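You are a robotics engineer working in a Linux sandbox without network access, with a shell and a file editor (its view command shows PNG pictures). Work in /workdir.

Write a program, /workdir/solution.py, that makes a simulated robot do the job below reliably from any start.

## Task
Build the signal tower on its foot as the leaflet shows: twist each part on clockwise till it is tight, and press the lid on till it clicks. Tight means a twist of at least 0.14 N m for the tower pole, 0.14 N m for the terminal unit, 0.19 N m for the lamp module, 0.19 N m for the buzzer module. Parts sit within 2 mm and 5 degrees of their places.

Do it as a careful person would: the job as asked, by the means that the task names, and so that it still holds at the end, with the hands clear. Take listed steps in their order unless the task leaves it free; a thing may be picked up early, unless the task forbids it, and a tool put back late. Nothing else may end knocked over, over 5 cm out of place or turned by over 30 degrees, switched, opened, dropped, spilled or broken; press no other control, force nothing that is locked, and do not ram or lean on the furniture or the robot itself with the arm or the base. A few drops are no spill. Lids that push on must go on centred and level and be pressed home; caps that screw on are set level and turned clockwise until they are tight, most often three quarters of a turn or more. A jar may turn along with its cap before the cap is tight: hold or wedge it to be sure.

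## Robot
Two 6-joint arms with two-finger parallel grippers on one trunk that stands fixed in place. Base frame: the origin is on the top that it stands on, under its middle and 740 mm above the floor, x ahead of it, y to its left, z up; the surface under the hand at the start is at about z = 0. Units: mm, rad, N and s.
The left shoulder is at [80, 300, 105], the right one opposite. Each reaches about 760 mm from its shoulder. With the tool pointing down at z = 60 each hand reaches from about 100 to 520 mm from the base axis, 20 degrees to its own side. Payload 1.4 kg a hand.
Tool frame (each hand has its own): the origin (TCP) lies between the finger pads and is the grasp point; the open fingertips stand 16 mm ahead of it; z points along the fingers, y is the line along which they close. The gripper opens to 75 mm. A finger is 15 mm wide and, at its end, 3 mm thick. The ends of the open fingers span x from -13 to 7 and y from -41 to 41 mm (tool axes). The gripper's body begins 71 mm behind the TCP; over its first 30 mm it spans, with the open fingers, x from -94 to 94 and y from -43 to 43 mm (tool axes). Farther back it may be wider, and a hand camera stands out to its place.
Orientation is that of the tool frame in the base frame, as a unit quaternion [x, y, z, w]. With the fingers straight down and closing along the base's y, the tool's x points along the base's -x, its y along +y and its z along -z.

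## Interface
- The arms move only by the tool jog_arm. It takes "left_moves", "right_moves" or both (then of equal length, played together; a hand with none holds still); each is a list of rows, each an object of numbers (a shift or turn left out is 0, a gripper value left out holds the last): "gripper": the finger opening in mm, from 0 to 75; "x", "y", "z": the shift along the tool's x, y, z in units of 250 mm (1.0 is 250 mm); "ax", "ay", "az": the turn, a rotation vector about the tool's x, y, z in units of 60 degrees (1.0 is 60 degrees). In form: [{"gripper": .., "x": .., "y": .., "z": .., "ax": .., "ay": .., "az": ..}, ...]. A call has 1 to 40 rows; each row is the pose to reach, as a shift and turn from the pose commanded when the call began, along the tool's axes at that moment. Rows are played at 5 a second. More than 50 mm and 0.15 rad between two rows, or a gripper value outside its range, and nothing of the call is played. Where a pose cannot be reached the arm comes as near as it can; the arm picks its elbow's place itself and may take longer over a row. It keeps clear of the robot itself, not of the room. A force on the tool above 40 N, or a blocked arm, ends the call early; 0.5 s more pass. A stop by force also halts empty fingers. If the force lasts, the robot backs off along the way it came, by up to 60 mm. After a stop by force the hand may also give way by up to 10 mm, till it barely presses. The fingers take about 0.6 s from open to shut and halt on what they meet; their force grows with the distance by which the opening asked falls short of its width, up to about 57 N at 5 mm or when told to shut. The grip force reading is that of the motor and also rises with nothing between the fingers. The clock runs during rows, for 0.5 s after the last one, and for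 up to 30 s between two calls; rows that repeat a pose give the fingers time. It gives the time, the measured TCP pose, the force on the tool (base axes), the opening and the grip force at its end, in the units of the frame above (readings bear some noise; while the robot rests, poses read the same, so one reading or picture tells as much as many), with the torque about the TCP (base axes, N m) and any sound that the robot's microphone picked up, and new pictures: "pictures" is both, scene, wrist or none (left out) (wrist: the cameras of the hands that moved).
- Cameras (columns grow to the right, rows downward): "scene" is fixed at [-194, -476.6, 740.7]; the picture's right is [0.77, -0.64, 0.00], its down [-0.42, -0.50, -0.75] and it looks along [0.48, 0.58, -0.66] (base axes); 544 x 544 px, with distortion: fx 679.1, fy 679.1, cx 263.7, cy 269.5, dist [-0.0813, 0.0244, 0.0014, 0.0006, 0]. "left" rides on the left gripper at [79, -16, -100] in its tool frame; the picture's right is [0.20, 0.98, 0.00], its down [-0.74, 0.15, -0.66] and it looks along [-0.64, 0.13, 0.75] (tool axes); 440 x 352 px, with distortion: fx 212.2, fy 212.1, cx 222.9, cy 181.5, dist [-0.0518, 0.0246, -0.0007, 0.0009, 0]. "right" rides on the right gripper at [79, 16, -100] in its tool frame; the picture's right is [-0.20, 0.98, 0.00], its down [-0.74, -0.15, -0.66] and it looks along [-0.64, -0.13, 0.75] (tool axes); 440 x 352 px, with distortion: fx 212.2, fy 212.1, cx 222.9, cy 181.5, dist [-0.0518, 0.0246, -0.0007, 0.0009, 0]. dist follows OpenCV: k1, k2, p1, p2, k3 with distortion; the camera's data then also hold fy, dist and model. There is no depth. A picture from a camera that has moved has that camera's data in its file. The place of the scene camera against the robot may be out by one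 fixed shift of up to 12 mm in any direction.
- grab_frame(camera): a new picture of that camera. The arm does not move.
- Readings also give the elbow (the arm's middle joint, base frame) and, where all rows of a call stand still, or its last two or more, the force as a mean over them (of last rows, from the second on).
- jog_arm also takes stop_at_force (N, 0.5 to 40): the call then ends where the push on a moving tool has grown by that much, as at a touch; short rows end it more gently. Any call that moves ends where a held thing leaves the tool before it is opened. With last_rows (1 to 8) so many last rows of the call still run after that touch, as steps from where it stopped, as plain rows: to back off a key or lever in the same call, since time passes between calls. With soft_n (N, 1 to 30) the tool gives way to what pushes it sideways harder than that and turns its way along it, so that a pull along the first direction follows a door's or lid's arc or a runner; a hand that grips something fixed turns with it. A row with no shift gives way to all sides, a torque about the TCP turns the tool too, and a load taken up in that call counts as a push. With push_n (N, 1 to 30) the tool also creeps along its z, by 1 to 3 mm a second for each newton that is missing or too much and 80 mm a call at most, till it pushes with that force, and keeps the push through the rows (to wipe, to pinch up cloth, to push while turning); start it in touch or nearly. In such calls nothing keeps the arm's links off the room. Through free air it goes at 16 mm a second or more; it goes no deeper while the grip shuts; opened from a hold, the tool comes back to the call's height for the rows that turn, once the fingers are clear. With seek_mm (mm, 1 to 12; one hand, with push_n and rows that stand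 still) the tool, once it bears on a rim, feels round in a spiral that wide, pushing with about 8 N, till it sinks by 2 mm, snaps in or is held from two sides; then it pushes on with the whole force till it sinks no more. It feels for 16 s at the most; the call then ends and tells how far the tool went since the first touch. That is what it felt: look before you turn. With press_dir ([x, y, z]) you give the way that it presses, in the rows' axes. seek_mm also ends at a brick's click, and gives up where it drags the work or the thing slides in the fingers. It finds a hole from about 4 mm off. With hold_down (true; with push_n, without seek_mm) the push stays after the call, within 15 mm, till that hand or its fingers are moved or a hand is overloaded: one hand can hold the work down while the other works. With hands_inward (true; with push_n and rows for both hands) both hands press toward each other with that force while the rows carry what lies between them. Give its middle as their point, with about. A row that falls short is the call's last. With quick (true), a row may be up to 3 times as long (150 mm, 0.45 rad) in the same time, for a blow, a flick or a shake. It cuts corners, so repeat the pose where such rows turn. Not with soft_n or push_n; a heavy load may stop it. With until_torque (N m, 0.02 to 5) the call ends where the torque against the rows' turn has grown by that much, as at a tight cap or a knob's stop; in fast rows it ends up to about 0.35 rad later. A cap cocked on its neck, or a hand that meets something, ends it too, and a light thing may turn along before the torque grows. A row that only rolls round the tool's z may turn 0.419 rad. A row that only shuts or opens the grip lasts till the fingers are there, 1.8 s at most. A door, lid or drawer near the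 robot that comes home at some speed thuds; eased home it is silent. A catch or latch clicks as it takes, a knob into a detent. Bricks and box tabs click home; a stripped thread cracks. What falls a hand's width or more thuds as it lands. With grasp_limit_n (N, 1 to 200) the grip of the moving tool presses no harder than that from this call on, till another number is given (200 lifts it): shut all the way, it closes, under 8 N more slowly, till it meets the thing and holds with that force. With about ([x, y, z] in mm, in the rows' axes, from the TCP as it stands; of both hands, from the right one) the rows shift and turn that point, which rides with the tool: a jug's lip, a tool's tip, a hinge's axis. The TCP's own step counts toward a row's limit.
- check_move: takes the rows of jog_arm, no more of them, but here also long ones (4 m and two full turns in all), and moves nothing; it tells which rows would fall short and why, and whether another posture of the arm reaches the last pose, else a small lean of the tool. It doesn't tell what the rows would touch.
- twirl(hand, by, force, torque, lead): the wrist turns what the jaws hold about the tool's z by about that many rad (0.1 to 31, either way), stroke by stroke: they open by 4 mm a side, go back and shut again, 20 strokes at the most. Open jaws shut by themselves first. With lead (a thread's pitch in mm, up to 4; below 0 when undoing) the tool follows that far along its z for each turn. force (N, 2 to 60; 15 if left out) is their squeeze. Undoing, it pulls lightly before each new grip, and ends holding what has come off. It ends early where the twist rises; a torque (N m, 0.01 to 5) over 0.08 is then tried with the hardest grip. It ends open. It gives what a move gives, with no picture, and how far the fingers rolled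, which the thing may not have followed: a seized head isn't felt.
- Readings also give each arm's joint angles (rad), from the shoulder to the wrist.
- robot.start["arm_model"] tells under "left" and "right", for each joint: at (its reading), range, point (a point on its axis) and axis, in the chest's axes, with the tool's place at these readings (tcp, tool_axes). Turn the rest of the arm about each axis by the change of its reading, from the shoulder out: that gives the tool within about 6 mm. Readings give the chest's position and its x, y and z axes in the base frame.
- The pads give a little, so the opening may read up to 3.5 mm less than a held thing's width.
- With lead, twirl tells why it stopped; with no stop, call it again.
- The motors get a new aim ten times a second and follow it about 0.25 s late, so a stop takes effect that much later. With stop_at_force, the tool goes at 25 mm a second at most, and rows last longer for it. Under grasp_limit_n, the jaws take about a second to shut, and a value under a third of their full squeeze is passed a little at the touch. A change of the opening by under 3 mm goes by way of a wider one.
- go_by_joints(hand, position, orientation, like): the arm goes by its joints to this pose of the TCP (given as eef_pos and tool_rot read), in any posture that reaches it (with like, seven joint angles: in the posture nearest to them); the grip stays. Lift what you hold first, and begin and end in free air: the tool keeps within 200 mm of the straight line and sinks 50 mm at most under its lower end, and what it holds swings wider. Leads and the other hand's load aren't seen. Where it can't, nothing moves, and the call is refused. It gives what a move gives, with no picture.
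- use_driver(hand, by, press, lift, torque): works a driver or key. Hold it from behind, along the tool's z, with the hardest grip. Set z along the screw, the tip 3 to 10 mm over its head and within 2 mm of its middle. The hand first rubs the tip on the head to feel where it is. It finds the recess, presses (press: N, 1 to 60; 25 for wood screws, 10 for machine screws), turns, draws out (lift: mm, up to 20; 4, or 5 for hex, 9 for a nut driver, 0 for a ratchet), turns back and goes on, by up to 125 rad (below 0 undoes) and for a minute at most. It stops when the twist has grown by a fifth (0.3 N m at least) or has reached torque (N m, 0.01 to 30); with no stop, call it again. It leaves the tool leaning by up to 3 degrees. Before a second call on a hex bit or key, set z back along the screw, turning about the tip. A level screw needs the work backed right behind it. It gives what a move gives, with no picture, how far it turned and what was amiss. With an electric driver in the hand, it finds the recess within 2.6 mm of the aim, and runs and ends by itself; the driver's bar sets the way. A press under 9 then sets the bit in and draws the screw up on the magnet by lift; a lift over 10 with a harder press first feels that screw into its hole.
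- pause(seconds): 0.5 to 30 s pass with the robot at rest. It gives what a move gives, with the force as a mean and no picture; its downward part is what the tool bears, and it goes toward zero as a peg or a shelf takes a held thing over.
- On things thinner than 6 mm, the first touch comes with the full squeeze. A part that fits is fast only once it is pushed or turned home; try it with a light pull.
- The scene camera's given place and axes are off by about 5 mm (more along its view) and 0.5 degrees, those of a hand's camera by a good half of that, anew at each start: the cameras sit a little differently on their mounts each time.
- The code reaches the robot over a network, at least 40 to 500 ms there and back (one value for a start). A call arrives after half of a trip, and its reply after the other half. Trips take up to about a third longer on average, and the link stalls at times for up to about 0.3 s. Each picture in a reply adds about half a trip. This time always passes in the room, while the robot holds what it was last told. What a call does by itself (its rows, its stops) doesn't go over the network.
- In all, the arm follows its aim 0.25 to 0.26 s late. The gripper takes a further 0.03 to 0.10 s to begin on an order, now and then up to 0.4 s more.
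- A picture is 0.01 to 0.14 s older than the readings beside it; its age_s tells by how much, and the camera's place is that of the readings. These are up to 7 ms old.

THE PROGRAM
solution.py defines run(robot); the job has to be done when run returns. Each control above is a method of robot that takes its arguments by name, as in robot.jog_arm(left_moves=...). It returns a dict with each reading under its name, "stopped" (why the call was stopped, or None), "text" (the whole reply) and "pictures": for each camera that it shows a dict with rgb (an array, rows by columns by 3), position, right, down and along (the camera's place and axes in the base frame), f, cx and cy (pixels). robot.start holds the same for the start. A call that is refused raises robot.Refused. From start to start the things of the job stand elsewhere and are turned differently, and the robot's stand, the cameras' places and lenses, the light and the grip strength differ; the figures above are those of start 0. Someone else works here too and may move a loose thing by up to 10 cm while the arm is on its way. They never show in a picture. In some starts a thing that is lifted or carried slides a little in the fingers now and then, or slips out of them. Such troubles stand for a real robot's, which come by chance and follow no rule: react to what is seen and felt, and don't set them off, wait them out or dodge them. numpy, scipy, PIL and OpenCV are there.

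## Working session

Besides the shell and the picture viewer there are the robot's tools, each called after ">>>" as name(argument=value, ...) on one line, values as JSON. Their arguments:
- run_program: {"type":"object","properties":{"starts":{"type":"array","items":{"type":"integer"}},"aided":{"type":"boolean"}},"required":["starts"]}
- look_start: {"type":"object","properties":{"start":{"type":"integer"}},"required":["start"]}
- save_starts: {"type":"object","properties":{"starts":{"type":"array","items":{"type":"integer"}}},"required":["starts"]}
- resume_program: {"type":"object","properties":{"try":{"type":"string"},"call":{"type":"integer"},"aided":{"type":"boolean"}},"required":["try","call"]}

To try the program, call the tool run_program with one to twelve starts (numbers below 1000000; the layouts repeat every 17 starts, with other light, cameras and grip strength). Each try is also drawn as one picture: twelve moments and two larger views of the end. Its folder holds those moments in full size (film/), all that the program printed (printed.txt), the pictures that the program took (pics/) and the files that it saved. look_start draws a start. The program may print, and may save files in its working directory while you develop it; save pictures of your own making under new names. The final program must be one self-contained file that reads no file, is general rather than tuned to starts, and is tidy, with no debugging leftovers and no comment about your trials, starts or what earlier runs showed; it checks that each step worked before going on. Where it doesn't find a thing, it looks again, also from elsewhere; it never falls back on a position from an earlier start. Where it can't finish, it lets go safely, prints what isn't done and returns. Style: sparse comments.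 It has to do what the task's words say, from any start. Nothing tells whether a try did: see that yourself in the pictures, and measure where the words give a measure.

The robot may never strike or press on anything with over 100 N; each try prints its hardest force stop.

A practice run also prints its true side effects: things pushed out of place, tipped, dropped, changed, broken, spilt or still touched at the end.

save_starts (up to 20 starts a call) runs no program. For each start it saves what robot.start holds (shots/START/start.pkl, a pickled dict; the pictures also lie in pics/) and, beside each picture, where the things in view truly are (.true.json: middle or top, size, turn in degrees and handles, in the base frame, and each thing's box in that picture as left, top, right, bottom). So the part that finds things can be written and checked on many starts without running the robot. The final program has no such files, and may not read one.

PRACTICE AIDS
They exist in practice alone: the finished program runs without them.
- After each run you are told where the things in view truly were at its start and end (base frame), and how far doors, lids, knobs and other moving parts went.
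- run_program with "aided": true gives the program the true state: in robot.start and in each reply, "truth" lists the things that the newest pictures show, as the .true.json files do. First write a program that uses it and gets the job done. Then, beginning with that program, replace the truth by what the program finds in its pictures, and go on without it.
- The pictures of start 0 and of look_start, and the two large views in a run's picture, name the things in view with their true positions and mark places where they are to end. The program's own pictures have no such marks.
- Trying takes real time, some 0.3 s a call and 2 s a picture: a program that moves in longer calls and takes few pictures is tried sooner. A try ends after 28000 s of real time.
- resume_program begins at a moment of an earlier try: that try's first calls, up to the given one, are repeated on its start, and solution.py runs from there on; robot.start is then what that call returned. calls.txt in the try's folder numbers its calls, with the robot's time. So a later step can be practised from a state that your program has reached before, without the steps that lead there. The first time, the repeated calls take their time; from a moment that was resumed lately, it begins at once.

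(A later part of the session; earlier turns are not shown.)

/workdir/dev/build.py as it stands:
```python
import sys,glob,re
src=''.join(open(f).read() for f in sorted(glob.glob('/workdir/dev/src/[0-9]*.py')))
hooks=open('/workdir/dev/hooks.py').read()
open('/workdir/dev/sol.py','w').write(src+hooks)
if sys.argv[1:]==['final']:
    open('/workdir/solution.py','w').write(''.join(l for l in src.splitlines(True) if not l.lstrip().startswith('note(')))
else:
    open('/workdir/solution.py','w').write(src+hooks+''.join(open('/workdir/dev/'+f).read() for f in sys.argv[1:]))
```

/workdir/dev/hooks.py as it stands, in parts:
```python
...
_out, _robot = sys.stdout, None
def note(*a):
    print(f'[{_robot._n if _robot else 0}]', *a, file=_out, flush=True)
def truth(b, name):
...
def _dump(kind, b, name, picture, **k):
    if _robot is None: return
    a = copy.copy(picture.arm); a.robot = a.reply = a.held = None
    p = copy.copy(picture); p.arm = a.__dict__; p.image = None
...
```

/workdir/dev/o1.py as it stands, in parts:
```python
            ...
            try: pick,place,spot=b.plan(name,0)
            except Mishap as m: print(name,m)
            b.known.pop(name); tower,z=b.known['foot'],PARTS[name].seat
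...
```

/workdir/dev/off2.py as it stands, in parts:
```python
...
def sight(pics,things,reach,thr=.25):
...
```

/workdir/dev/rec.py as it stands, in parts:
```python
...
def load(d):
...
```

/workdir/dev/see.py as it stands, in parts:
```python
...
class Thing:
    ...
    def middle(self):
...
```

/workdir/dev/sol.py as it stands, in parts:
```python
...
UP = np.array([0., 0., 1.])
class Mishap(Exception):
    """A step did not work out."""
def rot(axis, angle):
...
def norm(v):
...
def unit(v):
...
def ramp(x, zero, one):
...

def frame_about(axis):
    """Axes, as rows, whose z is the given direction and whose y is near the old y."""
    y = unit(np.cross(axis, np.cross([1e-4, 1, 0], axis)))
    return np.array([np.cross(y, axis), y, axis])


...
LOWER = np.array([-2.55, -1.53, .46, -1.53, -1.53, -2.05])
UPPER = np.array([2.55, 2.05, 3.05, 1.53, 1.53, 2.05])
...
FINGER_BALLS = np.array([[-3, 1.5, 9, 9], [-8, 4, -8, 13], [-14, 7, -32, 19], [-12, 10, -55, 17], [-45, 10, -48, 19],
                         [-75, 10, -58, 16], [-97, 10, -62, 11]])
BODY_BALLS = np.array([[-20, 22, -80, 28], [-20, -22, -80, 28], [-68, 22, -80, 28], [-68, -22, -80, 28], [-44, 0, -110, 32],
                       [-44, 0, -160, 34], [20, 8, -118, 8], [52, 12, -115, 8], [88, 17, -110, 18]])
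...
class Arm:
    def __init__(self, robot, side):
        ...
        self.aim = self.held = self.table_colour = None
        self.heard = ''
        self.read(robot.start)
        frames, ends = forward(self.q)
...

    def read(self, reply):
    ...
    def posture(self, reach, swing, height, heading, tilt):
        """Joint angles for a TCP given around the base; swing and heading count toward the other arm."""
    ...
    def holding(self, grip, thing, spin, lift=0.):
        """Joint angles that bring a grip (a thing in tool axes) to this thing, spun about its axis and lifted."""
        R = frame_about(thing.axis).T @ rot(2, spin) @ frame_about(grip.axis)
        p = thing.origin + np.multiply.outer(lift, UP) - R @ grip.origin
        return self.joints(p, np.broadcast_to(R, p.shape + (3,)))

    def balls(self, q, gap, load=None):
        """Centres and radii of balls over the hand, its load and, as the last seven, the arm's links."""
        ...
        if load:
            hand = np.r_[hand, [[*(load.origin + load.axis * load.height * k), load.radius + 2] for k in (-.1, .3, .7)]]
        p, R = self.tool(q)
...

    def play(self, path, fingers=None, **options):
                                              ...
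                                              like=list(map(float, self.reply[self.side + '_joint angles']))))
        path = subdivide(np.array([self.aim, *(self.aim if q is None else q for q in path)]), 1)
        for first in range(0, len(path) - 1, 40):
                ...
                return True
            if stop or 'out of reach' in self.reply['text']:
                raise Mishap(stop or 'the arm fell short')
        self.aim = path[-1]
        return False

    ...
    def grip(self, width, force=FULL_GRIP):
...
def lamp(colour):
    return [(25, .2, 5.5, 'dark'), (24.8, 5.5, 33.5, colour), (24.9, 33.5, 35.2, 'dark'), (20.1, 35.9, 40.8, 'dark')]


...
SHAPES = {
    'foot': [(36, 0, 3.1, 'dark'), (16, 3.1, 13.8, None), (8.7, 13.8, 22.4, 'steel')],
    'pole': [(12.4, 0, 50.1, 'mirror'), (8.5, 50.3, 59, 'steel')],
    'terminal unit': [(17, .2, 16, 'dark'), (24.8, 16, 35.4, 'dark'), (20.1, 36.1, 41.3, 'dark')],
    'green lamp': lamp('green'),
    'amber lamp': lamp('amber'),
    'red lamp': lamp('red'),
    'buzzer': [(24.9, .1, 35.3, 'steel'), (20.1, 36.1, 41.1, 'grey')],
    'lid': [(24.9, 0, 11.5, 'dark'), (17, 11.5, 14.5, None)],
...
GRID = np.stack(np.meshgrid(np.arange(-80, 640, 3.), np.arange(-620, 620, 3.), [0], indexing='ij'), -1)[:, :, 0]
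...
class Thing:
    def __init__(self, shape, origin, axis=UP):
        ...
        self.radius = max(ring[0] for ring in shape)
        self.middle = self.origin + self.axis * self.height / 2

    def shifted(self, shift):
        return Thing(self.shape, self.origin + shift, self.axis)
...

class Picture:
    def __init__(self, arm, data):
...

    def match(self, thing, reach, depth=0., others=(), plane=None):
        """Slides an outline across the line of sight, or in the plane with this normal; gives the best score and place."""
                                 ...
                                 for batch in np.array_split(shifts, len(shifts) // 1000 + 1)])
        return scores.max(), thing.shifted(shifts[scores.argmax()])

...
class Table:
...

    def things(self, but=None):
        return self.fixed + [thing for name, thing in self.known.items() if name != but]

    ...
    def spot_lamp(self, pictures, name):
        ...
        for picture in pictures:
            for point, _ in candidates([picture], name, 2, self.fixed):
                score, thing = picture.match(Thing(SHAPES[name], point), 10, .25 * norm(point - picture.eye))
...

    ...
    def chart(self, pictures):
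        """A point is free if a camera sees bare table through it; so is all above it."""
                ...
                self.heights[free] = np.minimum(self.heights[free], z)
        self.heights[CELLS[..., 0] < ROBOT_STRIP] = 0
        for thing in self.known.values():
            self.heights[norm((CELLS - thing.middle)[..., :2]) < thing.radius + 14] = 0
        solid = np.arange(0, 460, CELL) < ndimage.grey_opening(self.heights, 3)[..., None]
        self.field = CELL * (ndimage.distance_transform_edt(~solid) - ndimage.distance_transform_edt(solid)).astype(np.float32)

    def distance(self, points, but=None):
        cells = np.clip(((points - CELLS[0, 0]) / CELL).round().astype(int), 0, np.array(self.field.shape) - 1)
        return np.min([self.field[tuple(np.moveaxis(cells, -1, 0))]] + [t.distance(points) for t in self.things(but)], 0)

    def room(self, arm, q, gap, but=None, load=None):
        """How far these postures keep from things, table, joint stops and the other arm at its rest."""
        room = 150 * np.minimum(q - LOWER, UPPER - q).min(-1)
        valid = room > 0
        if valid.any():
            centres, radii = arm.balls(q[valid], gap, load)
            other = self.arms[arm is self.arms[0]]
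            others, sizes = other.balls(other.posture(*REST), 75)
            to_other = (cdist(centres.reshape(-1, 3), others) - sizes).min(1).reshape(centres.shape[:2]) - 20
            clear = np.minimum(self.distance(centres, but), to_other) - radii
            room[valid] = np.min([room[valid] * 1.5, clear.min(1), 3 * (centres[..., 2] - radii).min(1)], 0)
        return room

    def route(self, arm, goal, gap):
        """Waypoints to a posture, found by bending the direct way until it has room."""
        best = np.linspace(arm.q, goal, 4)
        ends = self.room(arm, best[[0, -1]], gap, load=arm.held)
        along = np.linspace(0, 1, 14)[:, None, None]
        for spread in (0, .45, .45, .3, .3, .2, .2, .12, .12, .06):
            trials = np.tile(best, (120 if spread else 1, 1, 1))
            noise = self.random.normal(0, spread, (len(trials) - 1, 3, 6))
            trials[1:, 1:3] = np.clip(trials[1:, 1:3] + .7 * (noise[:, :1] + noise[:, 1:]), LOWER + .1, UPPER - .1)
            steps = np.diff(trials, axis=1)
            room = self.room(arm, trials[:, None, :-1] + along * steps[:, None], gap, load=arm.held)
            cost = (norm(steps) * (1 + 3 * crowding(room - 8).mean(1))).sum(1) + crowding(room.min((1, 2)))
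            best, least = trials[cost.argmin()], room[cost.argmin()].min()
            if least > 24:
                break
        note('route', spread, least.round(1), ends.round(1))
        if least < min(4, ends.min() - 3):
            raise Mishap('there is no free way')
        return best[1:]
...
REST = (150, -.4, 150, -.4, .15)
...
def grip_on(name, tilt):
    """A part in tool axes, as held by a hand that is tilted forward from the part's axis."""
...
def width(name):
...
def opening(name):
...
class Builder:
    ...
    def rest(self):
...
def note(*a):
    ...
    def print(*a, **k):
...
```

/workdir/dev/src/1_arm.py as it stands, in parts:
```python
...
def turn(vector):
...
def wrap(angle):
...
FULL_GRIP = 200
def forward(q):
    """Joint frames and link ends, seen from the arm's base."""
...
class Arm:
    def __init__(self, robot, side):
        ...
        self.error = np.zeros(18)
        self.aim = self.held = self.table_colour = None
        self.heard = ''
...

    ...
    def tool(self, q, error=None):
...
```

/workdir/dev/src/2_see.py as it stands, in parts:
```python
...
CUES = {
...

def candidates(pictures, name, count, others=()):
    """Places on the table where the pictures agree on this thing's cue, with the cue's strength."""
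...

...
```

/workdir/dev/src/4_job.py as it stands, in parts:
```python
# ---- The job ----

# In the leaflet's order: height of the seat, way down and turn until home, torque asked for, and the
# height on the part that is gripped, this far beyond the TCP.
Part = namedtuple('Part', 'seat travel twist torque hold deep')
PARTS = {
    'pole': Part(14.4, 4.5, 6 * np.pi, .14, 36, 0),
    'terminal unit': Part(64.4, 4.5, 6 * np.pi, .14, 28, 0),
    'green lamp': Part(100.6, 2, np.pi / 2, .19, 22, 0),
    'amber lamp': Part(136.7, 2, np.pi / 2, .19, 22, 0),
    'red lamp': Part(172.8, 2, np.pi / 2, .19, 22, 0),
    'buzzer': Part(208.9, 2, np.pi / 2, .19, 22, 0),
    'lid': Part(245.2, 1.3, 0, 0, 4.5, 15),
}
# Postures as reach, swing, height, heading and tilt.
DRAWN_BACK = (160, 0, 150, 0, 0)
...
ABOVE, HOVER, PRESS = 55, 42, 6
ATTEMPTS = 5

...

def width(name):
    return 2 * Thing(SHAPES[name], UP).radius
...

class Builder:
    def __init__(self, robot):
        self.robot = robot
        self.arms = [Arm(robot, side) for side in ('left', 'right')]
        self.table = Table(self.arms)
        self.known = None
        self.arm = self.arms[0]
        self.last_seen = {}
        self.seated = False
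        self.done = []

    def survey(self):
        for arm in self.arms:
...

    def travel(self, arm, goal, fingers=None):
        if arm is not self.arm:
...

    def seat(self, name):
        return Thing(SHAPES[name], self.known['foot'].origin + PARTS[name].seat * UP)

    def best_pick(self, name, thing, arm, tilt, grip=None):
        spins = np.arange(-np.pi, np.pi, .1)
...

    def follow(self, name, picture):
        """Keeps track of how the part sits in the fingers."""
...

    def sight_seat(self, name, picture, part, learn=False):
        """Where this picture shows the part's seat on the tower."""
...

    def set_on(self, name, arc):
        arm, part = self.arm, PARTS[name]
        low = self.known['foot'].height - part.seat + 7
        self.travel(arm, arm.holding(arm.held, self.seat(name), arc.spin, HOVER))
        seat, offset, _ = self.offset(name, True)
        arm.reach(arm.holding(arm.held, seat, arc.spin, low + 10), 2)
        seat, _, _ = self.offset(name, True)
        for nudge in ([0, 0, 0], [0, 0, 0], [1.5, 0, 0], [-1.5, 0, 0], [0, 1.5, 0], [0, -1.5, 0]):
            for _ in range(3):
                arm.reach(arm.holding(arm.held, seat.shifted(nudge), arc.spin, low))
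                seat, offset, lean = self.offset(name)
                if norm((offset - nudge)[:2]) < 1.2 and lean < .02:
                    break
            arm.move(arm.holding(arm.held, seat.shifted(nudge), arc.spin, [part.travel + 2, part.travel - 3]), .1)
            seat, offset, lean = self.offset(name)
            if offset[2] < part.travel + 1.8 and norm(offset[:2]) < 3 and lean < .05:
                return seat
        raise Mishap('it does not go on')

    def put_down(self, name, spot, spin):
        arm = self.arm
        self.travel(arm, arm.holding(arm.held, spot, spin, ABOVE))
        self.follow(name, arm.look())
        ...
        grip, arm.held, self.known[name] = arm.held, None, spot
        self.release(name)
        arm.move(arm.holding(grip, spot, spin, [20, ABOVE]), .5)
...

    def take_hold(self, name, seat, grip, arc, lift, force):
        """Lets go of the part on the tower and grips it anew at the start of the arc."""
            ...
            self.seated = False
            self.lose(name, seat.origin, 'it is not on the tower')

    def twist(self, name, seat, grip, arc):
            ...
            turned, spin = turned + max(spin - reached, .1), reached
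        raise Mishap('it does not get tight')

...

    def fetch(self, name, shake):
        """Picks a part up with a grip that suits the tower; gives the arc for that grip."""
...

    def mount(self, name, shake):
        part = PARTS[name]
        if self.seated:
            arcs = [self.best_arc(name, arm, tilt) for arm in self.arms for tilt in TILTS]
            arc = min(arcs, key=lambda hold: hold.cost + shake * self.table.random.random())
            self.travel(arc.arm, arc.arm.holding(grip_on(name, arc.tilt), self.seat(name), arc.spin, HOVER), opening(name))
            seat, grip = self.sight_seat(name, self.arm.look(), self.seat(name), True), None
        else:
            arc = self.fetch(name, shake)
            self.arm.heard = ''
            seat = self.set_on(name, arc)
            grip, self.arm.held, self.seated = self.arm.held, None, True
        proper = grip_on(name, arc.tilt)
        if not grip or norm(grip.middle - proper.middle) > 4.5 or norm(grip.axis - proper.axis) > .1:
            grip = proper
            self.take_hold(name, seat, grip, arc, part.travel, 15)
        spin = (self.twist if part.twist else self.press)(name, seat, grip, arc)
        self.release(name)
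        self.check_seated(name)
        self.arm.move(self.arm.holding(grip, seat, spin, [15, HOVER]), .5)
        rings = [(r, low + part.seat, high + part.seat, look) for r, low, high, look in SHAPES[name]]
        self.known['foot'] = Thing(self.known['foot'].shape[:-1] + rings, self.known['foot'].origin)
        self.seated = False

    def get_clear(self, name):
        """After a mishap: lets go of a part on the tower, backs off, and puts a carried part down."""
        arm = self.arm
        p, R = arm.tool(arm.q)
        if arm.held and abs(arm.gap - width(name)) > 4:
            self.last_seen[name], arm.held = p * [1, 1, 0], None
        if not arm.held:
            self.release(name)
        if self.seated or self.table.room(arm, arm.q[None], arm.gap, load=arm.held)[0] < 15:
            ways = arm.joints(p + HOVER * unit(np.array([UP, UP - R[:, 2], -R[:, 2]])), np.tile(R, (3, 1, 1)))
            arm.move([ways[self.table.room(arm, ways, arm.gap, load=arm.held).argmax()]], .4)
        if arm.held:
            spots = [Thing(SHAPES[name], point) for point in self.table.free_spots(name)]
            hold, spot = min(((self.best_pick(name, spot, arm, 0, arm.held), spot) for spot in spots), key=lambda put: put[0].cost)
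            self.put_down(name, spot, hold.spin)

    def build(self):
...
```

```bash
cd /workdir/dev; cp -r src src_v1; python3 - <<'EOF'
import re
def sub(f,a,b,n=1):
    s=open(f).read(); assert s.count(a)>=1,(f,a); open(f,'w').write(s.replace(a,b) if n==0 else s.replace(a,b,n))
f='src/1_arm.py'
sub(f,'''def frame_about(axis):
    """Axes, as rows, whose z is the given direction and whose y is near the old y."""
    y = unit(np.cross(axis, np.cross([1e-4, 1, 0], axis)))''','''def frame_about(axis, near=(1e-4, 1, 0)):
    """Axes, as rows, whose z is the given direction and whose y is near the other one."""
    y = unit(np.cross(axis, np.cross(near, axis)))''')
sub(f,'''        self.heard = ''
        self.read(robot.start)''','''        self.heard, self.barred = '', []
        self.read(robot.start)''')
sub(f,'''        R = frame_about(thing.axis).T @ rot(2, spin) @ frame_about(grip.axis)
''','''        across = [0, 1, 0] if abs(thing.axis[2]) > .5 else np.cross(UP, thing.axis)
        R = frame_about(thing.axis, across).T @ rot(2, spin) @ frame_about(grip.axis)
''')
sub(f,'''[[*(load.origin + load.axis * load.height * k), load.radius + 2] for k in (-.1, .3, .7)]]''','''[[*load.middle, load.bulk]]]''')
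sub(f,'''*(self.aim if q is None else q for q in path)]), 1)''','''*(self.aim if q is None else np.clip(q, LOWER, UPPER) for q in path)]), 1)''')
sub(f,'''            if stop or 'out of reach' in self.reply['text']:
                raise Mishap(stop or 'the arm fell short')''','''            if stop or 'out of reach' in self.reply['text']:
                if 'held thing' not in str(stop):
                    self.barred.append(self.q)
                raise Mishap(stop or 'the arm fell short')''')
f='src/2_see.py'
sub(f,"[(25, .2, 5.5, 'dark'), (24.8, 5.5, 33.5, colour), (24.9, 33.5, 35.2, 'dark'), (20.1, 35.9, 40.8, 'dark')]","[(24.8, .3, 5.5, 'dark'), (24.7, 5.5, 33.5, colour), (24.7, 33.5, 35.2, 'dark'), (19.9, 35.9, 40.7, 'dark')]")
sub(f,"[(12.4, 0, 50.1, 'mirror'), (8.5, 50.3, 59, 'steel')]","[(12.3, .2, 50, 'mirror'), (8.45, 50.3, 58.9, 'steel')]")
sub(f,"[(17, .2, 16, 'dark'), (24.8, 16, 35.4, 'dark'), (20.1, 36.1, 41.3, 'dark')]","[(17.2, 0, 16.6, 'dark'), (25, 16.6, 35.6, 'dark'), (20.2, 36.1, 41.5, 'dark')]")
sub(f,"[(24.9, .1, 35.3, 'steel'), (20.1, 36.1, 41.1, 'grey')]","[(25, .1, 35.4, 'steel'), (20.2, 36.1, 41.2, 'grey')]")
sub(f,'''        self.middle = self.origin + self.axis * self.height / 2
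''','''        self.middle = self.origin + self.axis * self.height / 2
        self.bulk = np.hypot(self.radius, self.height / 2)
''')
sub(f,'''class Picture:''','''def resting(name, point, axis=UP):
    """A thing on the table with its middle over this point: upright, upside down or on its side."""
    thing = Thing(SHAPES[name], np.zeros(3), axis)
    return thing.shifted([point[0], point[1], thing.height / 2 if abs(axis[2]) > .5 else thing.radius] - thing.middle)


class Picture:''')
sub(f,"def match(self, thing, reach, depth=0., others=(), plane=None):","def match(self, thing, reach, depth=0., others=(), plane=None, trust=0.):")
sub(f,'''        return scores.max(), thing.shifted(shifts[scores.argmax()])''','''        best = (scores * (1 - trust * ramp(norm(shifts), 2, 9))).argmax()
        return scores[best], thing.shifted(shifts[best])''')
EOF
cat > src/3_table.py <<'EOF'
# ---- The table ----

CELL = 6
CELLS = GRID[::2, ::2]
ROBOT_STRIP, TABLE_SIDE = 140, 430
# The arms refuse to enter these cylinders at their bases: sideways place, radius and height.
KEEP_OUT = [(0, 76, 178), (48, 60, 66), (-48, 60, 66)]
ROOMY = 28


def crowding(room):
    """The cost of passing this near to something."""
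    return np.exp((14 - np.maximum(room, -10)) / 5)


class Table:
    """What is known of the table: the loose parts, the tower, and a height map of everything else."""

    def __init__(self, arms):
        self.arms = arms
        self.fixed = [Thing([(45, 0, 90, None)], [0, 0, 0]), Thing([(28, 0, 600, None)], [-15, 0, 0])]
        self.fixed += [Thing([(65, 0, 150, None)], arm.base) for arm in arms]
        self.known, self.places, self.sightings = {}, {}, []
        self.heights = np.full(CELLS.shape[:2], 1000.)
        self.random = np.random.default_rng(0)

EOF
python3 - <<'EOF'
old=open('/workdir/dev/src_v1/3_table.py').read()
mid=old[old.index('    def things(self'):old.index("        self.heights[CELLS[..., 0] < ROBOT_STRIP] = 0")]
open('/workdir/dev/src/3_table.py','a').write(mid+'''        for thing in self.known.values():
            self.heights[norm((CELLS - thing.middle)[..., :2]) < thing.radius + 14] = 0
        heights, x, y = self.heights.copy(), CELLS[:, 0, 0], CELLS[0, :, 1]
        # Beside the robot the cameras see little: a wall that runs alongside is taken to go on.
        heights[x < ROBOT_STRIP] = (abs(y) > TABLE_SIDE) * heights[(x > ROBOT_STRIP) & (x < ROBOT_STRIP + 120)].min(0)
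        heights = ndimage.grey_opening(heights, 3)
        for arm in self.arms:
            for aside, radius, height in KEEP_OUT:
                heights = np.maximum(heights, height * (norm(CELLS - arm.base - [0, aside, 0]) < radius))
        solid = np.arange(0, 460, CELL) < heights[..., None]
        self.field = CELL * (ndimage.distance_transform_edt(~solid) - ndimage.distance_transform_edt(solid)).astype(np.float32)

    def distance(self, points, but=None):
        cells = np.clip(((points - CELLS[0, 0]) / CELL).round().astype(int), 0, np.array(self.field.shape) - 1)
        return np.min([self.field[tuple(np.moveaxis(cells, -1, 0))]] + [t.distance(points) for t in self.things(but)], 0)

    def hidden(self, point, eyes, but=None):
        """From 0 to 1: how much the view of a point from these eyes is in the way of things."""
        return ramp(self.distance(eyes + np.linspace(0, .8, 9)[:, None, None] * (point - eyes), but).min(0), 22, 0)

    def clearance(self, arm, q, gap, but, load, other_q):
        """How far these postures keep from things and the other arm, and how far above the table."""
        centres, radii = arm.balls(q, gap, load)
        clear = self.distance(centres, but)
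        if other_q is not None:
            others, sizes = arm.other.balls(other_q, 75)
            clear = np.minimum(clear, (cdist(centres.reshape(-1, 3), others) - sizes).min(1).reshape(clear.shape) - 20)
        wrist_out = ((centres[:, -6] - arm.base) * rot(2, q[:, 0])[..., 0]).sum(1)
        barred = [120 * norm(q - posture) for posture in arm.barred]
        return np.min([(clear - radii).min(1), wrist_out, *barred], 0), (centres[..., 2] - radii).min(1)

    def room(self, arm, q, gap, but=None, load=None, alone=False):
        """The room at these postures, joint stops included, with the other arm at its rest."""
        room = 200 * (np.minimum(q - LOWER, UPPER - q).min(-1) - .02)
        valid = room > 0
        if valid.any():
            clear, height = self.clearance(arm, q[valid], gap, but, load, None if alone else arm.other.posture(*REST))
            room[valid] = np.min([room[valid], clear, 3 * height], 0)
        return room

    def route(self, arm, goal, gap):
        """Waypoints to a posture, found by bending the direct way until it has room."""
        def room_at(q):
            clear, height = self.clearance(arm, q.reshape(-1, 6), gap, None, arm.held, arm.other.q)
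            return np.minimum(clear, height - 20).reshape(q.shape[:-1])

        ends = np.array([arm.q, goal])
        best, at_ends = np.linspace(*ends, 4), room_at(ends)
        along = np.linspace(0, 1, 14)[:, None, None]
        for spread in (0, .15, .3, .3, .45, .45, .3, .3, .2, .2, .12, .12, .06):
            trials = np.tile(best, (120 if spread else 1, 1, 1))
            noise = self.random.normal(0, spread, (len(trials) - 1, 3, 6))
            trials[1:, 1:3] = np.clip(trials[1:, 1:3] + .7 * (noise[:, :1] + noise[:, 1:]), LOWER + .1, UPPER - .1)
            steps = np.diff(trials, axis=1)
            q = trials[:, None, :-1] + along * steps[:, None]
            room = room_at(q)
            lack = np.maximum(np.minimum(ROOMY, (at_ends + 60 * norm(q[..., None, :] - ends)).min(-1)) - room, 0)
            i = ((norm(steps) * (1 + lack.mean(1) / 10)).sum(1) + lack.max((1, 2)) / 3).argmin()
            best = trials[i]
            if lack[i].max() < 3:
                break
        note('route', spread, room[i].min().round(1), lack[i].max().round(1), at_ends.round(1), norm(steps[i]).sum().round(1), norm(goal - arm.q).round(1))
        if ((lack[i] > 8) & (room[i] < 8)).any():
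            raise Mishap('there is no free way')
        return best[1:]

    def free_spots(self, but, count=8):
        points = GRID[75:170:5, 90:-90:5].reshape(-1, 3)
        merit = np.minimum(self.distance(points + 15 * UP, but), 110) - .1 * norm(points - [260, 0, 0])
        spots = []
        while len(spots) < count and merit.max() > 30:
            spots.append(points[merit.argmax()])
            merit[norm(points - spots[-1]) < 80] = -np.inf
        return spots


''')
EOF
cat > t14.py <<'EOF'
from sol import *
import pickle
np.set_printoptions(precision=0,suppress=True,linewidth=200)
def hand(gap,inward):
    finger = FINGER_BALLS + [0, gap / 2, 0, 0]
    return np.r_[finger, finger * [1, -1, 1, 1], BODY_BALLS * [1, inward, 1, 1]]
for name,low in (('pole',14),('pole',10),('terminal unit',22),('red lamp',14),('lid',4.5)):
    print(name,low)
    row=[]
    for tau in np.arange(-3.1,3.2,.3):
        ax=-np.array([np.sin(tau),0,np.cos(tau)]); deep=15 if name=='lid' else 0 if name!='pole' else 10
        t=Thing(SHAPES[name],np.array([-3,0,deep])-low*ax,ax); A=hand(width(name),1); best=(-99,)
        for tb in (-.3,0,.3,.6):
            g=grip_on(name,tb)
            for spin in np.arange(-3.14,3.1,.157):
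                R=frame_about(t.axis).T@rot(2,spin)@frame_about(g.axis); p=t.origin-R@g.origin
                B=hand(opening(name),-1); C=p+B[:,:3]@R.T
                best=max(best,((cdist(C,A[:,:3])-A[:,3]-B[:,3:]).min(),tb,spin))
        row.append(best)
    print(np.array(row)[:,0]); print((np.array(row)[:,1]*10)); 
print(np.arange(-3.1,3.2,.3)*10)
EOF
python3 t14.py
```

```text
pole 14
[ 14.  13.  13.  13.   9.   4.   0.  -3.  -5. -10. -14. -21. -29. -11.  -6.  -2.  -0.   2.   7.  11.  14.  14.]
[ 0.  0.  0.  0.  6.  6.  6.  3.  0. -3. -3. -3. -3. -3.  0.  0.  3.  6.  6.  6.  0.  0.]
pole 10
[ 16.  15.  15.  15.  12.   8.   4.  -3.  -6.  -9. -16. -20. -31. -11.  -5.  -1.   3.   5.  10.  14.  16.  16.]
[ 0.  0.  0.  0.  6.  6.  6.  3.  0. -3. -3. -3. -3. -3.  0.  0.  3.  6.  6.  0.  0.  0.]
terminal unit 22
[ 22.  22.  21.  16.  10.   5.   1.  -6.  -8.  -9. -14. -19. -27. -14.  -9.  -8.  -7.   1.   6.  11.  17.  22.]
[ 0.  3.  6.  0.  6.  0.  3.  3.  0. -3. -3. -3. -3. -3. -3.  0.  3.  3.  0.  6.  6.  0.]
red lamp 14
[ 22.  23.  21.  17.  11.   6.   2.  -5.  -9. -10. -14. -19. -26. -13. -10.  -9.  -7.   2.   7.  12.  19.  23.]
[ 6.  3.  3.  0.  6.  0.  3.  3.  0. -3. -3. -3. -3. -3. -3.  0.  6.  3.  0.  6.  6.  6.]
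lid 4.5
[ 29.  28.  26.  22.  16.  10.   5.   1.  -6.  -7. -14. -22. -22.  -9.  -6.  -4.   4.   9.  16.  21.  26.  29.]
[ 0.  0.  0.  6.  6.  0.  3.  3.  0. -3. -3. -3. -3. -3. -3.  6.  3.  0.  6.  6.  6.  0.]
[-31. -28. -25. -22. -19. -16. -13. -10.  -7.  -4.  -1.   2.   5.   8.  11.  14.  17.  20.  23.  26.  29.  32.]
```

```bash
cd /workdir/dev; python3 - <<'EOF'
old=open('src_v1/4_job.py').read()
def between(a,b): return old[old.index(a):old.index(b)]
new='''# ---- The job ----

# In the leaflet's order: height of the seat, way down and turn until home, torque asked for, the height on
# the part that is gripped, this far beyond the TCP, and the height at which a fallen part is gripped.
Part = namedtuple('Part', 'seat travel twist torque hold deep low')
PARTS = {
    'pole': Part(14.4, 4.5, 6 * np.pi, .14, 36, 0, 11),
    'terminal unit': Part(64.4, 4.5, 6 * np.pi, .14, 28, 0, 24),
    'green lamp': Part(100.6, 2, np.pi / 2, .19, 22, 0, 15),
    'amber lamp': Part(136.7, 2, np.pi / 2, .19, 22, 0, 15),
    'red lamp': Part(172.8, 2, np.pi / 2, .19, 22, 0, 15),
    'buzzer': Part(208.9, 2, np.pi / 2, .19, 22, 0, 15),
    'lid': Part(245.2, 1.3, 0, 0, 4.5, 15, 4.5),
}
''' + between('# Postures as reach', 'ATTEMPTS = 5') + '''# Where a part is tried on its seat, along and across the line of sight.
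NUDGES = [(0, 0), (0, 0), (2.5, 0), (-2.5, 0), (5, 0), (-5, 0), (0, 2), (0, -2), (7.5, 0), (-7.5, 0)]
ATTEMPTS = 10

Hold = namedtuple('Hold', 'cost arm grip spin last', defaults=[None])


def cheapest(holds):
    return min(holds, key=lambda hold: hold.cost)


def grip_on(name, tilt, tipped=0.):
    """A part in tool axes, as held by a hand that is tilted forward; a fallen part is tipped forward."""
    part = PARTS[name]
    hold, deep = part.hold, part.deep
    if tipped:
        fallen = resting(name, (0, 0), rot(1, tipped) @ UP)
        hold, deep = part.low, max(deep, 23 - (fallen.origin + part.low * fallen.axis)[2])
    axis = -np.array([np.sin(tilt + tipped), 0, np.cos(tilt + tipped)])
    return Thing(SHAPES[name], [-3 + .7 * deep * np.sin(tilt), 0, deep] - hold * axis, axis)


''' + between('def width(name)', 'class Builder') + '''class Builder:
    def __init__(self, robot):
        self.failures = (Mishap, robot.Refused)
        self.arms = [Arm(robot, side) for side in ('left', 'right')]
        self.arms[0].other, self.arms[1].other = self.arms[::-1]
        self.table = Table(self.arms)
        self.known, self.random = None, self.table.random
        self.arm = self.arms[0]
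        self.last_seen, self.doubts = {}, []
        self.seated = False

''' + between('    def survey', '    def travel') + '''    def go(self, arm, goal, fingers=None):
        arm.move(self.table.route(arm, goal, max(arm.gap, fingers or 0)), fingers=fingers)

    def rest(self, arm):
        if norm(arm.q - arm.posture(*REST)) > .1:
            self.go(arm, arm.posture(*REST))

    def travel(self, arm, goal, fingers=None):
        self.rest(arm.other)
        self.arm = arm
        self.go(arm, goal, fingers)

    # Finding things

    def views(self, point, distance, but):
        """Two pictures of a place, from different sides."""
        arm = min(self.arms, key=lambda a: norm(a.base - point) - 100 * (a is self.arm))
        q = arm.posture(*self.random.uniform([140, -1.5, 90, -2, -.2], [430, 1.6, 300, 2.4, .7], (4000, 5)).T)
        q = q[self.table.room(arm, q, 75) > ROOMY]
        eye, axes = arm.camera(q)
        ray = unit(point - eye)
        cost = 3 * norm(ray - unit(axes @ [0, -.35, 1])) + ray[:, 2] + abs(norm(point - eye) - distance) / 150
        cost += 2 * self.table.hidden(point + 20 * UP, eye, but)
        pictures = []
        for _ in range(2):
            self.travel(arm, q[cost.argmin()], 75)
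            pictures.append(arm.look())
            cost += 2 * ramp(norm(ray - ray[cost.argmin()]), .8, .2)
        return pictures

    def find(self, name):
        """Looks around, first where the thing was last, and checks each find from close by."""
        pictures, others = [], self.table.things()
        on_tower = [self.seat(name)] if name in self.last_seen else []
        doubts = [place for doubted, place in self.doubts if doubted == name]
        self.known.update({name: seat for seat in on_tower})
        try:
            for point in self.last_seen.get(name, []) + SEARCH_POINTS:
                pictures += self.views(np.array(point), 280, name)
                guess = search(pictures, name, others, doubts, on_tower)
                if guess:
                    pictures += self.views(guess.middle, 170, name)
                    thing = search(pictures, name, others, doubts, on_tower)
                    if thing and norm(thing.middle - guess.middle) < 30:
                        break
            else:
                self.doubts.clear()
                raise Mishap('it is nowhere to be seen')
        finally:
            self.known.pop(name, None)
        self.known[name] = thing
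        self.table.chart(pictures)

    def lose(self, name, where):
        self.known.pop(name, None)
        near_tower = norm((where - self.seat(name).origin)[:2]) < 50
        self.last_seen[name] = [self.seat(name).origin] * int(near_tower) + [where * [1, 1, 0]]

    def give_up_place(self, name, why):
        place = self.known[name].middle
        self.doubts.append((name, place))
        self.lose(name, place)
        raise Mishap(why)

    # Planning

''' + between('    def seat(self', '    def best_pick') + '''    def best_pick(self, name, thing, arm, grip):
        spins = np.linspace(-np.pi, np.pi, 64, endpoint=False)
        q = arm.holding(grip, thing, spins[:, None], [0, 25, ABOVE])
        room = self.table.room(arm, q, opening(name), name).min(1)
        backward, roll, _ = arm.tool(q[:, 0])[1][:, 2].T
        cost = crowding(room) + .2 * (q[:, 0, 4:] ** 2).sum(1) + .5 * np.maximum(backward, 0) ** 2
        cost += 4 * self.table.hidden(thing.middle, arm.camera(q[:, -1])[0], name)
        cost[(room < 3) | (abs(roll) > .25)] = np.inf
        return Hold(cost.min(), arm, grip, spins[cost.argmin()])

    def best_arc(self, name, arm, grip):
        """The run of headings over which the hand can best turn a part on the tower."""
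        seat, twist = self.seat(name), PARTS[name].twist
        bearing = seat.origin - arm.base
        spins = np.arctan2(bearing[1], bearing[0]) + np.arange(-2.4, 2.4, .06)
        room = self.table.room(arm, arm.holding(grip, seat, spins[:, None], [0, HOVER]), opening(name), 'foot').min(1)
        options = [Hold(np.inf, arm, grip, 0)]
        for least in (25, 19, 14, 9, 5):
            runs, count = ndimage.label(room > least)
            for run in (spins[runs == i + 1] for i in range(count)):
                span = min(run[-1] - run[0], 1.3 * twist)
                if span >= min(.6, twist):
                    cost = crowding(least) + (.4 * twist + 1) / max(span, 1e-3) * (twist > 0) + 5 * max(np.arccos(-grip.axis[2]) - .8, 0)
                    options.append(Hold(cost, arm, grip, run.mean() + span / 2, run.mean() - span / 2))
        return cheapest(options)

    def shaken(self, holds, shake):
        return [hold._replace(cost=hold.cost + shake * self.random.random()) for hold in holds]

    def plan(self, name, shake):
        """How to pick an upright part up, and where to take it: to the tower or, for another grip, to a free spot."""
        ways = [(arm, grip_on(name, tilt)) for arm in self.arms for tilt in TILTS]
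        picks = self.shaken([self.best_pick(name, self.known[name], *way) for way in ways], shake)
        arcs = [self.best_arc(name, *way) for way in ways]
        pick_cost, arc_cost = (np.array([hold.cost for hold in holds]) for holds in (picks, arcs))
        i = (pick_cost + arc_cost).argmin()
        options = [(pick_cost[i] + arc_cost[i], picks[i], arcs[i], None)]
        if options[0][0] > pick_cost.min() + arc_cost.min() + 4:
            for point in self.table.free_spots(name):
                spot = resting(name, point)
                puts = [self.best_pick(name, spot, *way) for way in ways]
                put_cost = np.array([hold.cost for hold in puts])
                i = (pick_cost + put_cost).argmin()
                options.append((pick_cost[i] + put_cost[i] + (put_cost + arc_cost).min() + 3, picks[i], puts[i], spot))
        cost, pick, place, spot = min(options, key=lambda option: option[0])
        note('plan', name, round(cost, 1), pick.arm.side, np.round([np.arcsin(-pick.grip.axis[0]), pick.cost, pick.spin], 2), np.round([place.cost, place.spin, place.last or 0], 2), spot and spot.origin)
        if np.isinf(cost):
            self.give_up_place(name, 'no hand can take it to the tower')
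        return pick, place, spot

    def plan_rescue(self, name, shake):
        """How to pick a fallen part up so that its top stays free for the other hand."""
        thing, picks = self.known[name], []
        for tipped in {np.arccos(thing.axis[2]), wrap(-np.arccos(thing.axis[2]) - 1e-9)}:
            for tilt in TILTS:
                freedom = abs(wrap(tilt + tipped - .3))
                for arm in self.arms * int(freedom > 1.8):
                    pick = self.best_pick(name, thing, arm, grip_on(name, tilt, tipped))
                    picks.append(pick._replace(cost=pick.cost + 4 * ramp(freedom, 2.4, 1.8)))
        pick = cheapest(self.shaken(picks, shake))
        note('rescue', name, pick.arm.side, np.round([np.arctan2(-pick.grip.axis[0], -pick.grip.axis[2]), pick.cost, pick.spin], 2))
        if np.isinf(pick.cost):
            self.give_up_place(name, 'no hand can reach it')
        return pick

    def plan_meeting(self, name):
        """A posture in which the hand offers its part, with the other hand's grip and orientation for taking it."""
        giver, taker, options = self.arm, self.arm.other, []
        for tilt in (0, .3, .6):
            q = self.random.uniform(LOWER, UPPER, (100000, 6))
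            q = q[(abs(giver.tool(q)[0] - [270, 0, 260]) < [130, 220, 120]).all(1)]
            (p, R), grip = giver.tool(q), grip_on(name, tilt)
            facing = R @ frame_about(giver.held.axis).T @ rot(2, self.random.uniform(0, 2 * np.pi, len(q))) @ frame_about(grip.axis)
            p = p + R @ giver.held.origin - facing @ grip.origin
            taking = np.stack([taker.joints(p - back * facing[..., 2], facing) for back in (0, ABOVE)], 1)
            room = self.table.room(taker, taking, opening(name), alone=True).min(1)
            q, taking, facing, room = (values[room > 10] for values in (q, taking[:, 0], facing, room))
            room = np.minimum(room, self.table.room(giver, q, opening(name), load=giver.held, alone=True))
            (ours, sizes), (theirs, radii) = giver.balls(q, giver.gap), taker.balls(taking, opening(name))
            apart = (norm(ours[:, :, None] - theirs[:, None]) - sizes[:, None] - radii).min((1, 2))
            options += zip(crowding(room - 8) + crowding(apart), room, apart, q, [grip] * len(q), facing)
        _, room, apart, *meeting = min(options, key=lambda option: option[0], default=(0, 0, 0))
        note('meeting', len(options), round(room), round(apart))
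        if room < 10 or apart < 0:
            raise Mishap('the hands cannot meet')
        return meeting

    # Picking and carrying

    def locate(self, name, reach):
        """Measures a loose part from close by; it must be within half of this reach from its known place."""
        picture, thing, others = self.arm.look(), self.known[name], self.table.things(name)
        lying = abs(thing.axis[2]) < .5
        _, guess = picture.match(thing, reach, others=others, plane=UP, trust=.2)
        score, guess = picture.match(guess, 2, others=others)
        sighting = score > (.17 if name == 'pole' else .25) and picture.measure(guess, others, 1.5, .1 if lying else .01)
        note('locate', name, round(float(score), 2), sighting and (sighting.fitted.middle - thing.middle).round(1), sighting and lying and sighting.fitted.axis - thing.axis, truth(self, name))
        if not sighting:
            self.give_up_place(name, 'it is not where it was')
        found = Thing(thing.shape, np.zeros(3), unit(sighting.fitted.axis * [1, 1, 0]) if lying else thing.axis)
        self.known[name] = found.shifted(sighting.fitted.middle - found.middle)
        if norm(sighting.fitted.middle - thing.middle) > reach / 2 + 2 or norm(found.axis - thing.axis) > .2:
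            raise Mishap('it has been moved')

    def close_on(self, name, arm, force=FULL_GRIP):
        """Shuts the fingers, gently at first; tells whether the part is between them."""
        arm.grip(0, 12)
        if force > 15:
            arm.grip(0, force)
        return abs(arm.gap - width(name) + 1) < 4

    def pick(self, name, hold):
        arm, grip = hold.arm, hold.grip
        self.travel(arm, arm.holding(grip, self.known[name], hold.spin, ABOVE), opening(name))
        self.locate(name, 14)
        arm.move(arm.holding(grip, self.known[name], hold.spin, [ABOVE - 5, 30, 8]), .5)
        self.locate(name, 6)
        arm.reach(arm.holding(grip, self.known[name], hold.spin), 1)
        if not self.close_on(name, arm):
            self.give_up_place(name, 'the fingers missed it')
        self.take_up(name, arm, self.known.pop(name))
        p, R = arm.tool(arm.q)
        arm.move([arm.joints(p + lift * UP, R) for lift in (15, ABOVE)], .5)

    def take_up(self, name, arm, part):
        part = part.within(*arm.tool(arm.q))
        self.arm, arm.held = arm, part.shifted([0, -part.middle[1], 0])
        self.follow(name, arm.look())

''' + between('    def follow', '    def sight_seat') + '''    def hand_over(self, name):
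        """The other hand takes the part by its top."""
        giver, taker = self.arm, self.arm.other
        offer, grip, facing = self.plan_meeting(name)
        self.travel(giver, offer)
        self.follow(name, giver.look())
        part = giver.held.out_of(*giver.tool(giver.q))
        facing = turn(np.cross(facing @ grip.axis, part.axis)) @ facing

        def taking(*backs):
            return [taker.joints(part.origin - facing @ (grip.origin + back * UP), facing) for back in backs]

        self.go(taker, *taking(ABOVE), opening(name))
        for backs in ((ABOVE, 40, 25), (10, 0)):
            picture = taker.look()
            score, guess = picture.match(part, 9, trust=.2)
            sighting = score > .3 and picture.measure(guess, (), 3, .02)
            note('offered', round(float(score), 2), sighting and (sighting.fitted.middle - part.middle).round(1), part.middle, truth(self, name), picture=picture, part=part)
            if sighting:
                part = part.shifted(sighting.fitted.middle - part.middle)
            taker.move(taking(*backs), .4)
        taker.reach(*taking(0), 1.5)
        if not self.close_on(name, taker):
            raise Mishap('the other hand missed it')
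        giver.held, taker.held = None, grip
        self.release(name, giver)
        p, R = giver.tool(giver.q)
        giver.move([giver.joints(p - back * R[:, 2], R) for back in (20, 40, ABOVE)], .4)
        self.take_up(name, taker, part)

    def put_down(self, name, spot, spin):
        arm = self.arm
        self.travel(arm, arm.holding(arm.held, spot, spin, ABOVE))
        # A light grip lets a part that hangs lower than thought slide up as it lands.
        arm.grip(0, 10)
        arm.reach(arm.holding(arm.held, spot, spin, 5), 1)
        arm.move([arm.holding(arm.held, spot, spin, -3)], .1)
        grip, arm.held, self.known[name] = arm.held, None, resting(name, spot.middle, spot.axis)
        self.release(name, arm)
        arm.move(arm.holding(grip, spot, spin, [20, ABOVE]), .5)

    def put_away(self, name):
        """Puts the held part on a free spot, whichever way up suits the grip."""
        held = self.arm.held
        quarters = round((np.arctan2(-held.axis[0], -held.axis[2]) - .15) / (np.pi / 2))
        axis = (rot(1, quarters * np.pi / 2) @ UP).round()
        for drop in (0, 8, 20):
            spots = [resting(name, point, axis).shifted(drop * UP) for point in self.table.free_spots(name)]
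            for spot, hold in sorted(((spot, self.best_pick(name, spot, self.arm, held)) for spot in spots), key=lambda put: put[1].cost):
                if np.isfinite(hold.cost):
                    return self.put_down(name, spot, hold.spin)
        raise Mishap('there is no place to put it down')

    def release(self, name, arm):
        arm.play([arm.q])
        arm.grip(opening(name))

    def fetch(self, name, shake):
        """Picks a part up with a grip that suits the tower; gives the arc for that grip."""
        for _ in range(5):
            if name not in self.known:
                self.find(name)
            if self.known[name].axis[2] < .5:
                self.pick(name, self.plan_rescue(name, shake))
                self.hand_over(name)
                self.put_away(name)
                continue
            pick, place, spot = self.plan(name, shake)
            self.pick(name, pick)
            if not spot:
                return place
            self.put_down(name, spot, place.spin)
        raise Mishap('no grip suits the tower')

    # At the tower

''' + between('    def sight_seat', '    def set_on') + '''    def set_on(self, name, arc):
        arm, part = self.arm, PARTS[name]
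        low = self.known['foot'].height - part.seat + 7
        self.travel(arm, arm.holding(arm.held, self.seat(name), arc.spin, HOVER))
        seat, _, _ = self.offset(name, True)
        arm.reach(arm.holding(arm.held, seat, arc.spin, low + 10), 2)
        seat, _, _ = self.offset(name, True)
        away = unit((seat.origin - arm.camera(arm.q)[0]) * [1, 1, 0])
        for nudge in np.array(NUDGES) @ [away, np.cross(UP, away)]:
            for _ in range(3):
                arm.reach(arm.holding(arm.held, seat.shifted(nudge), arc.spin, low))
                seat, offset, lean = self.offset(name)
                if norm((offset - nudge)[:2]) < 1.2 and lean < .02:
                    break
            arm.move(arm.holding(arm.held, seat.shifted(nudge), arc.spin, [part.travel + 2, part.travel - 3]), .1)
            seat, offset, lean = self.offset(name)
            if offset[2] < part.travel + 1.8 and norm((offset - nudge / 2)[:2]) < 3 + norm(nudge) / 2 and lean < .05:
                arm.held = arm.held.shifted(-nudge @ arm.tool(arm.q)[1])
                return seat
        raise Mishap('it does not go on')

''' + between('    def take_hold', '    def fetch').replace("self.release(name)","self.release(name, arm)").replace('''            self.lose(name, seat.origin, 'it is not on the tower')''','''            self.lose(name, seat.origin)
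            raise Mishap('it is not on the tower')''').replace('''        raise Mishap('it does not get tight')''','''        self.seated, self.known[name] = False, seat.shifted(part.travel * UP)
        raise Mishap('it does not get tight')''') + '''    def mount(self, name, shake):
        part = PARTS[name]
        if self.seated:
            arc = cheapest(self.shaken([self.best_arc(name, arm, grip_on(name, tilt)) for arm in self.arms for tilt in TILTS], shake))
            self.travel(arc.arm, arc.arm.holding(arc.grip, self.seat(name), arc.spin, HOVER), opening(name))
            seat, grip = self.sight_seat(name, self.arm.look(), self.seat(name), True), None
        else:
            arc = self.fetch(name, shake)
            self.arm.heard = ''
            seat = self.set_on(name, arc)
            grip, self.arm.held, self.seated = self.arm.held, None, True
        if not grip or norm(grip.middle - arc.grip.middle) > 4.5 or norm(grip.axis - arc.grip.axis) > .1:
            grip = arc.grip
            self.take_hold(name, seat, grip, arc, part.travel, 15)
        spin = (self.twist if part.twist else self.press)(name, seat, grip, arc)
        self.release(name, self.arm)
        self.check_seated(name)
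        self.arm.move(self.arm.holding(grip, seat, spin, [15, HOVER]), .5)
        rings = [(r, low + part.seat, high + part.seat, look) for r, low, high, look in SHAPES[name]]
        self.known['foot'] = Thing(self.known['foot'].shape[:-1] + rings, self.known['foot'].origin)
        self.seated = False

    # Getting over mishaps

    def back_off(self, arm):
        p, R = arm.tool(arm.q)
        ways = unit(np.array([UP, UP - R[:, 2], -R[:, 2], UP - 2 * R[:, 2]]))
        q = arm.joints(p + np.array([.5, 1])[:, None, None] * HOVER * ways, np.tile(R, (2, 4, 1, 1))).clip(LOWER + .05, UPPER - .05)
        room = np.minimum(*self.table.clearance(arm, np.r_[q[1], [arm.q]], arm.gap, None, arm.held, arm.other.q))
        room[:4] -= 10 * norm(ways - ways[1]) * (R[2, 2] < -.3) + 50 * norm(ways - ways[2]) * bool(arm.other.held)
        if room[:4].max() > min(room[4], 10):
            arm.move(q[:, room[:4].argmax()], .4)

    def get_clear(self, name):
        """Lets go of a part that stands, backs off, and puts a carried part down."""
        for arm in sorted(self.arms, key=lambda a: bool(a.held)):
            if arm.held:
                arm.grip(0)
            if arm.held and arm.gap < 6:
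                arm.held = None
                self.lose(name, arm.tool(arm.q)[0])
            if norm(arm.q - arm.posture(*REST)) > .1:
                if not arm.held:
                    self.release(name, arm)
                self.back_off(arm)
            if arm.held:
                self.arm = arm
                self.put_away(name)

    def insist(self, name, step, attempts=ATTEMPTS):
        """Repeats a step, with more and more chance in its plans, till it works; tells whether it did."""
        for attempt in range(attempts):
            try:
                if attempt and name in PARTS:
                    self.get_clear(name)
                step(min(attempt, 3))
                return True
            except self.failures as mishap:
                print(f'{name}: {mishap}')
        return False

    def build(self):
        """Gives the parts that are not on the tower in the end."""
        left = list(PARTS)
        self.survey()
        for name in CUES:
            if name not in self.known:
                self.insist(name, lambda _: self.find(name), 1)
        while 'foot' in self.known and left and self.insist(left[0], lambda shake: self.mount(left[0], shake)):
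            left.pop(0)
        if left:
            self.insist(left[0], lambda _: self.get_clear(left[0]), 3)
        for arm in (self.arm, self.arm.other):
            self.insist(arm.side + ' arm', lambda _: self.rest(arm), 3)
        return left


def run(robot):
    left = Builder(robot).build()
    print('Not done: ' + ', '.join(left) if left else 'The tower is built.')
'''
open('src/4_job.py','w').write(new)
s=open('src/1_arm.py').read()
s=s.replace("self.aim = self.held = self.table_colour = None","self.other = self.aim = self.held = self.table_colour = None")
open('src/1_arm.py','w').write(s)
s=open('src/2_see.py').read()
s=s[:s.index('def candidates(')]+'''def candidates(pictures, cue, count, others=()):
    """Places on the table where the pictures agree on a cue, with the cue's strength."""
    material, height, radius, size = cue
    points = GRID + height * UP
    total, views = np.zeros((2,) + GRID.shape[:2])
    for picture in pictures:
        near = points + radius * unit((picture.eye - points) * [1, 1, 0])
        weight = picture.in_view(near, others) * np.minimum(1, 300 / norm(near - picture.eye)) ** 2
        total += weight * likeness(picture.colour(picture.project(near)))[..., MATERIALS.index(material)]
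        views += weight
    agreed = total / (views + .2)
    strength = cv2.GaussianBlur(agreed, None, size / 12) - cv2.GaussianBlur(agreed, None, size / 5)
    peaks = (strength == cv2.dilate(strength, np.ones((9, 9)))) & (strength > .03)
    for thing in others:
        peaks &= norm((GRID - thing.middle)[..., :2]) > thing.radius + 4
    best = np.argsort(-strength[peaks])[:count]
    return zip(GRID[peaks][best], strength[peaks][best])


def search(pictures, name, others, doubts=(), on_tower=()):
    """The likeliest place of a standing thing, or None."""
    span = np.arange(-14, 15, 2.)
    shifts = np.stack(np.meshgrid(span, span, [0]), -1).reshape(-1, 3)
    found = []
    for point, cue in candidates(pictures, CUES[name], 10, others):
        thing = Thing(SHAPES[name], point)
        total, views = np.zeros((len(span), len(span))), .15
        ring = point + rot(2, np.arange(20) * np.pi / 10) @ [thing.radius + 16, 0, 0]
        bare = np.zeros(20)
        for picture in pictures:
            points, normal, material, share = picture.edges(thing, others, 5.)
            if share > .45:
                weight = share * min(1, 300 / norm(picture.eye - point)) ** 2
                scores = picture.response(picture.project(points + shifts[:, None]), normal, material).mean(1)
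                total += weight * cv2.dilate(scores.reshape(total.shape), cv2.getStructuringElement(cv2.MORPH_CROSS, (3, 3)))
                views += weight
                bare = np.maximum(bare, picture.in_view(ring) * likeness(picture.colour(picture.project(ring)))[:, -1])
        total = cv2.GaussianBlur(total, (3, 3), .5) / views
        belief = .5 ** sum(norm((place - point)[:2]) < 25 for place in doubts)
        found.append((total.max() * bare.mean() * cue ** .3 * belief, thing.shifted(shifts[total.argmax()])))
    note('search', name, [(round(float(s), 2), t.origin[:2].round().tolist()) for s, t in sorted(found, key=lambda f: -f[0])[:3]])
    score, thing = max(found, key=lambda f: f[0], default=(0, None))
    return thing if score > .15 else None


'''
open('src/2_see.py','w').write(s)
s=open('src/3_table.py').read()
s=s.replace("candidates([picture], name, 2, self.fixed)","candidates([picture], CUES[name], 2, self.fixed)")
open('src/3_table.py','w').write(s)
s=open('hooks.py').read()
s=s.replace('''def note(*a):
''','''def note(*a, picture=None, **k):
    if picture and _robot: _dump(a[0], _robot._b, _robot._b._name, picture, **k)
''').replace("a.robot = a.reply = a.held = None","a.robot = a.reply = a.held = a.other = None")
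open('hooks.py','w').write(s)
EOF
python3 build.py; sed -i 's/except Mishap as m: print(name,m)/except Mishap as m: print(name,m)\n            b.known[name]=0/' o1.py; time bash all.sh o1.py > /tmp/o1.txt; grep -vE 'search|^[0-9]' /tmp/o1.txt | awk '/runs/{printf "\n%s ",substr($1,length($1)-1)} /plan/{n=($3=="terminal"||$4=="lamp")?5:4; printf "%s%s ",$n,($NF=="None"?"":"*")} !/runs|plan/{printf "%s | ",$0}'
```

```text
17 2.2 2.3 1.3 1.3 1.4 2.3 1.0 
18 2.7 3.1 4.6 1.4 1.4 1.6 1.0 
19 2.4 2.7 1.3 1.3 1.5 1.6 1.0 
20 2.7 3.2 1.3 1.4 1.4 2.6 1.0 
21 4.7 3.4 1.4 1.4 1.5 1.6 1.0 
22 2.3 2.2 1.3 7.3* 1.5 1.8 1.0 
23 2.7 2.7 1.3 5.5 1.5 1.5 1.0 
24 3.5 2.9 1.4 1.4 1.4 1.8 1.1 
27 MISSING pole | 2.9 1.4 1.3 1.4 1.7 1.3 
28 2.4 3.2 1.3 1.3 1.6 2.1 2.3 
25 2.3 3.2 1.5 1.4 1.4 1.8 1.1 
26 6.9 3.4 10.5 1.4 1.5 2.2 1.0 
29 3.4 2.5 1.3 1.3 1.4 5.8 1.0 
30 2.3 3.3 1.4 1.4 1.4 1.5 1.0 
31 2.7 3.3 1.3 1.6 1.4 1.6 1.0 
32 2.4 3.5 1.3 1.3 1.4 1.5 1.0 
33 2.3 3.2 1.3 1.4 1.4 1.8 1.0 
real	1m57.003s
user	3m18.564s
sys	0m4.039s
```

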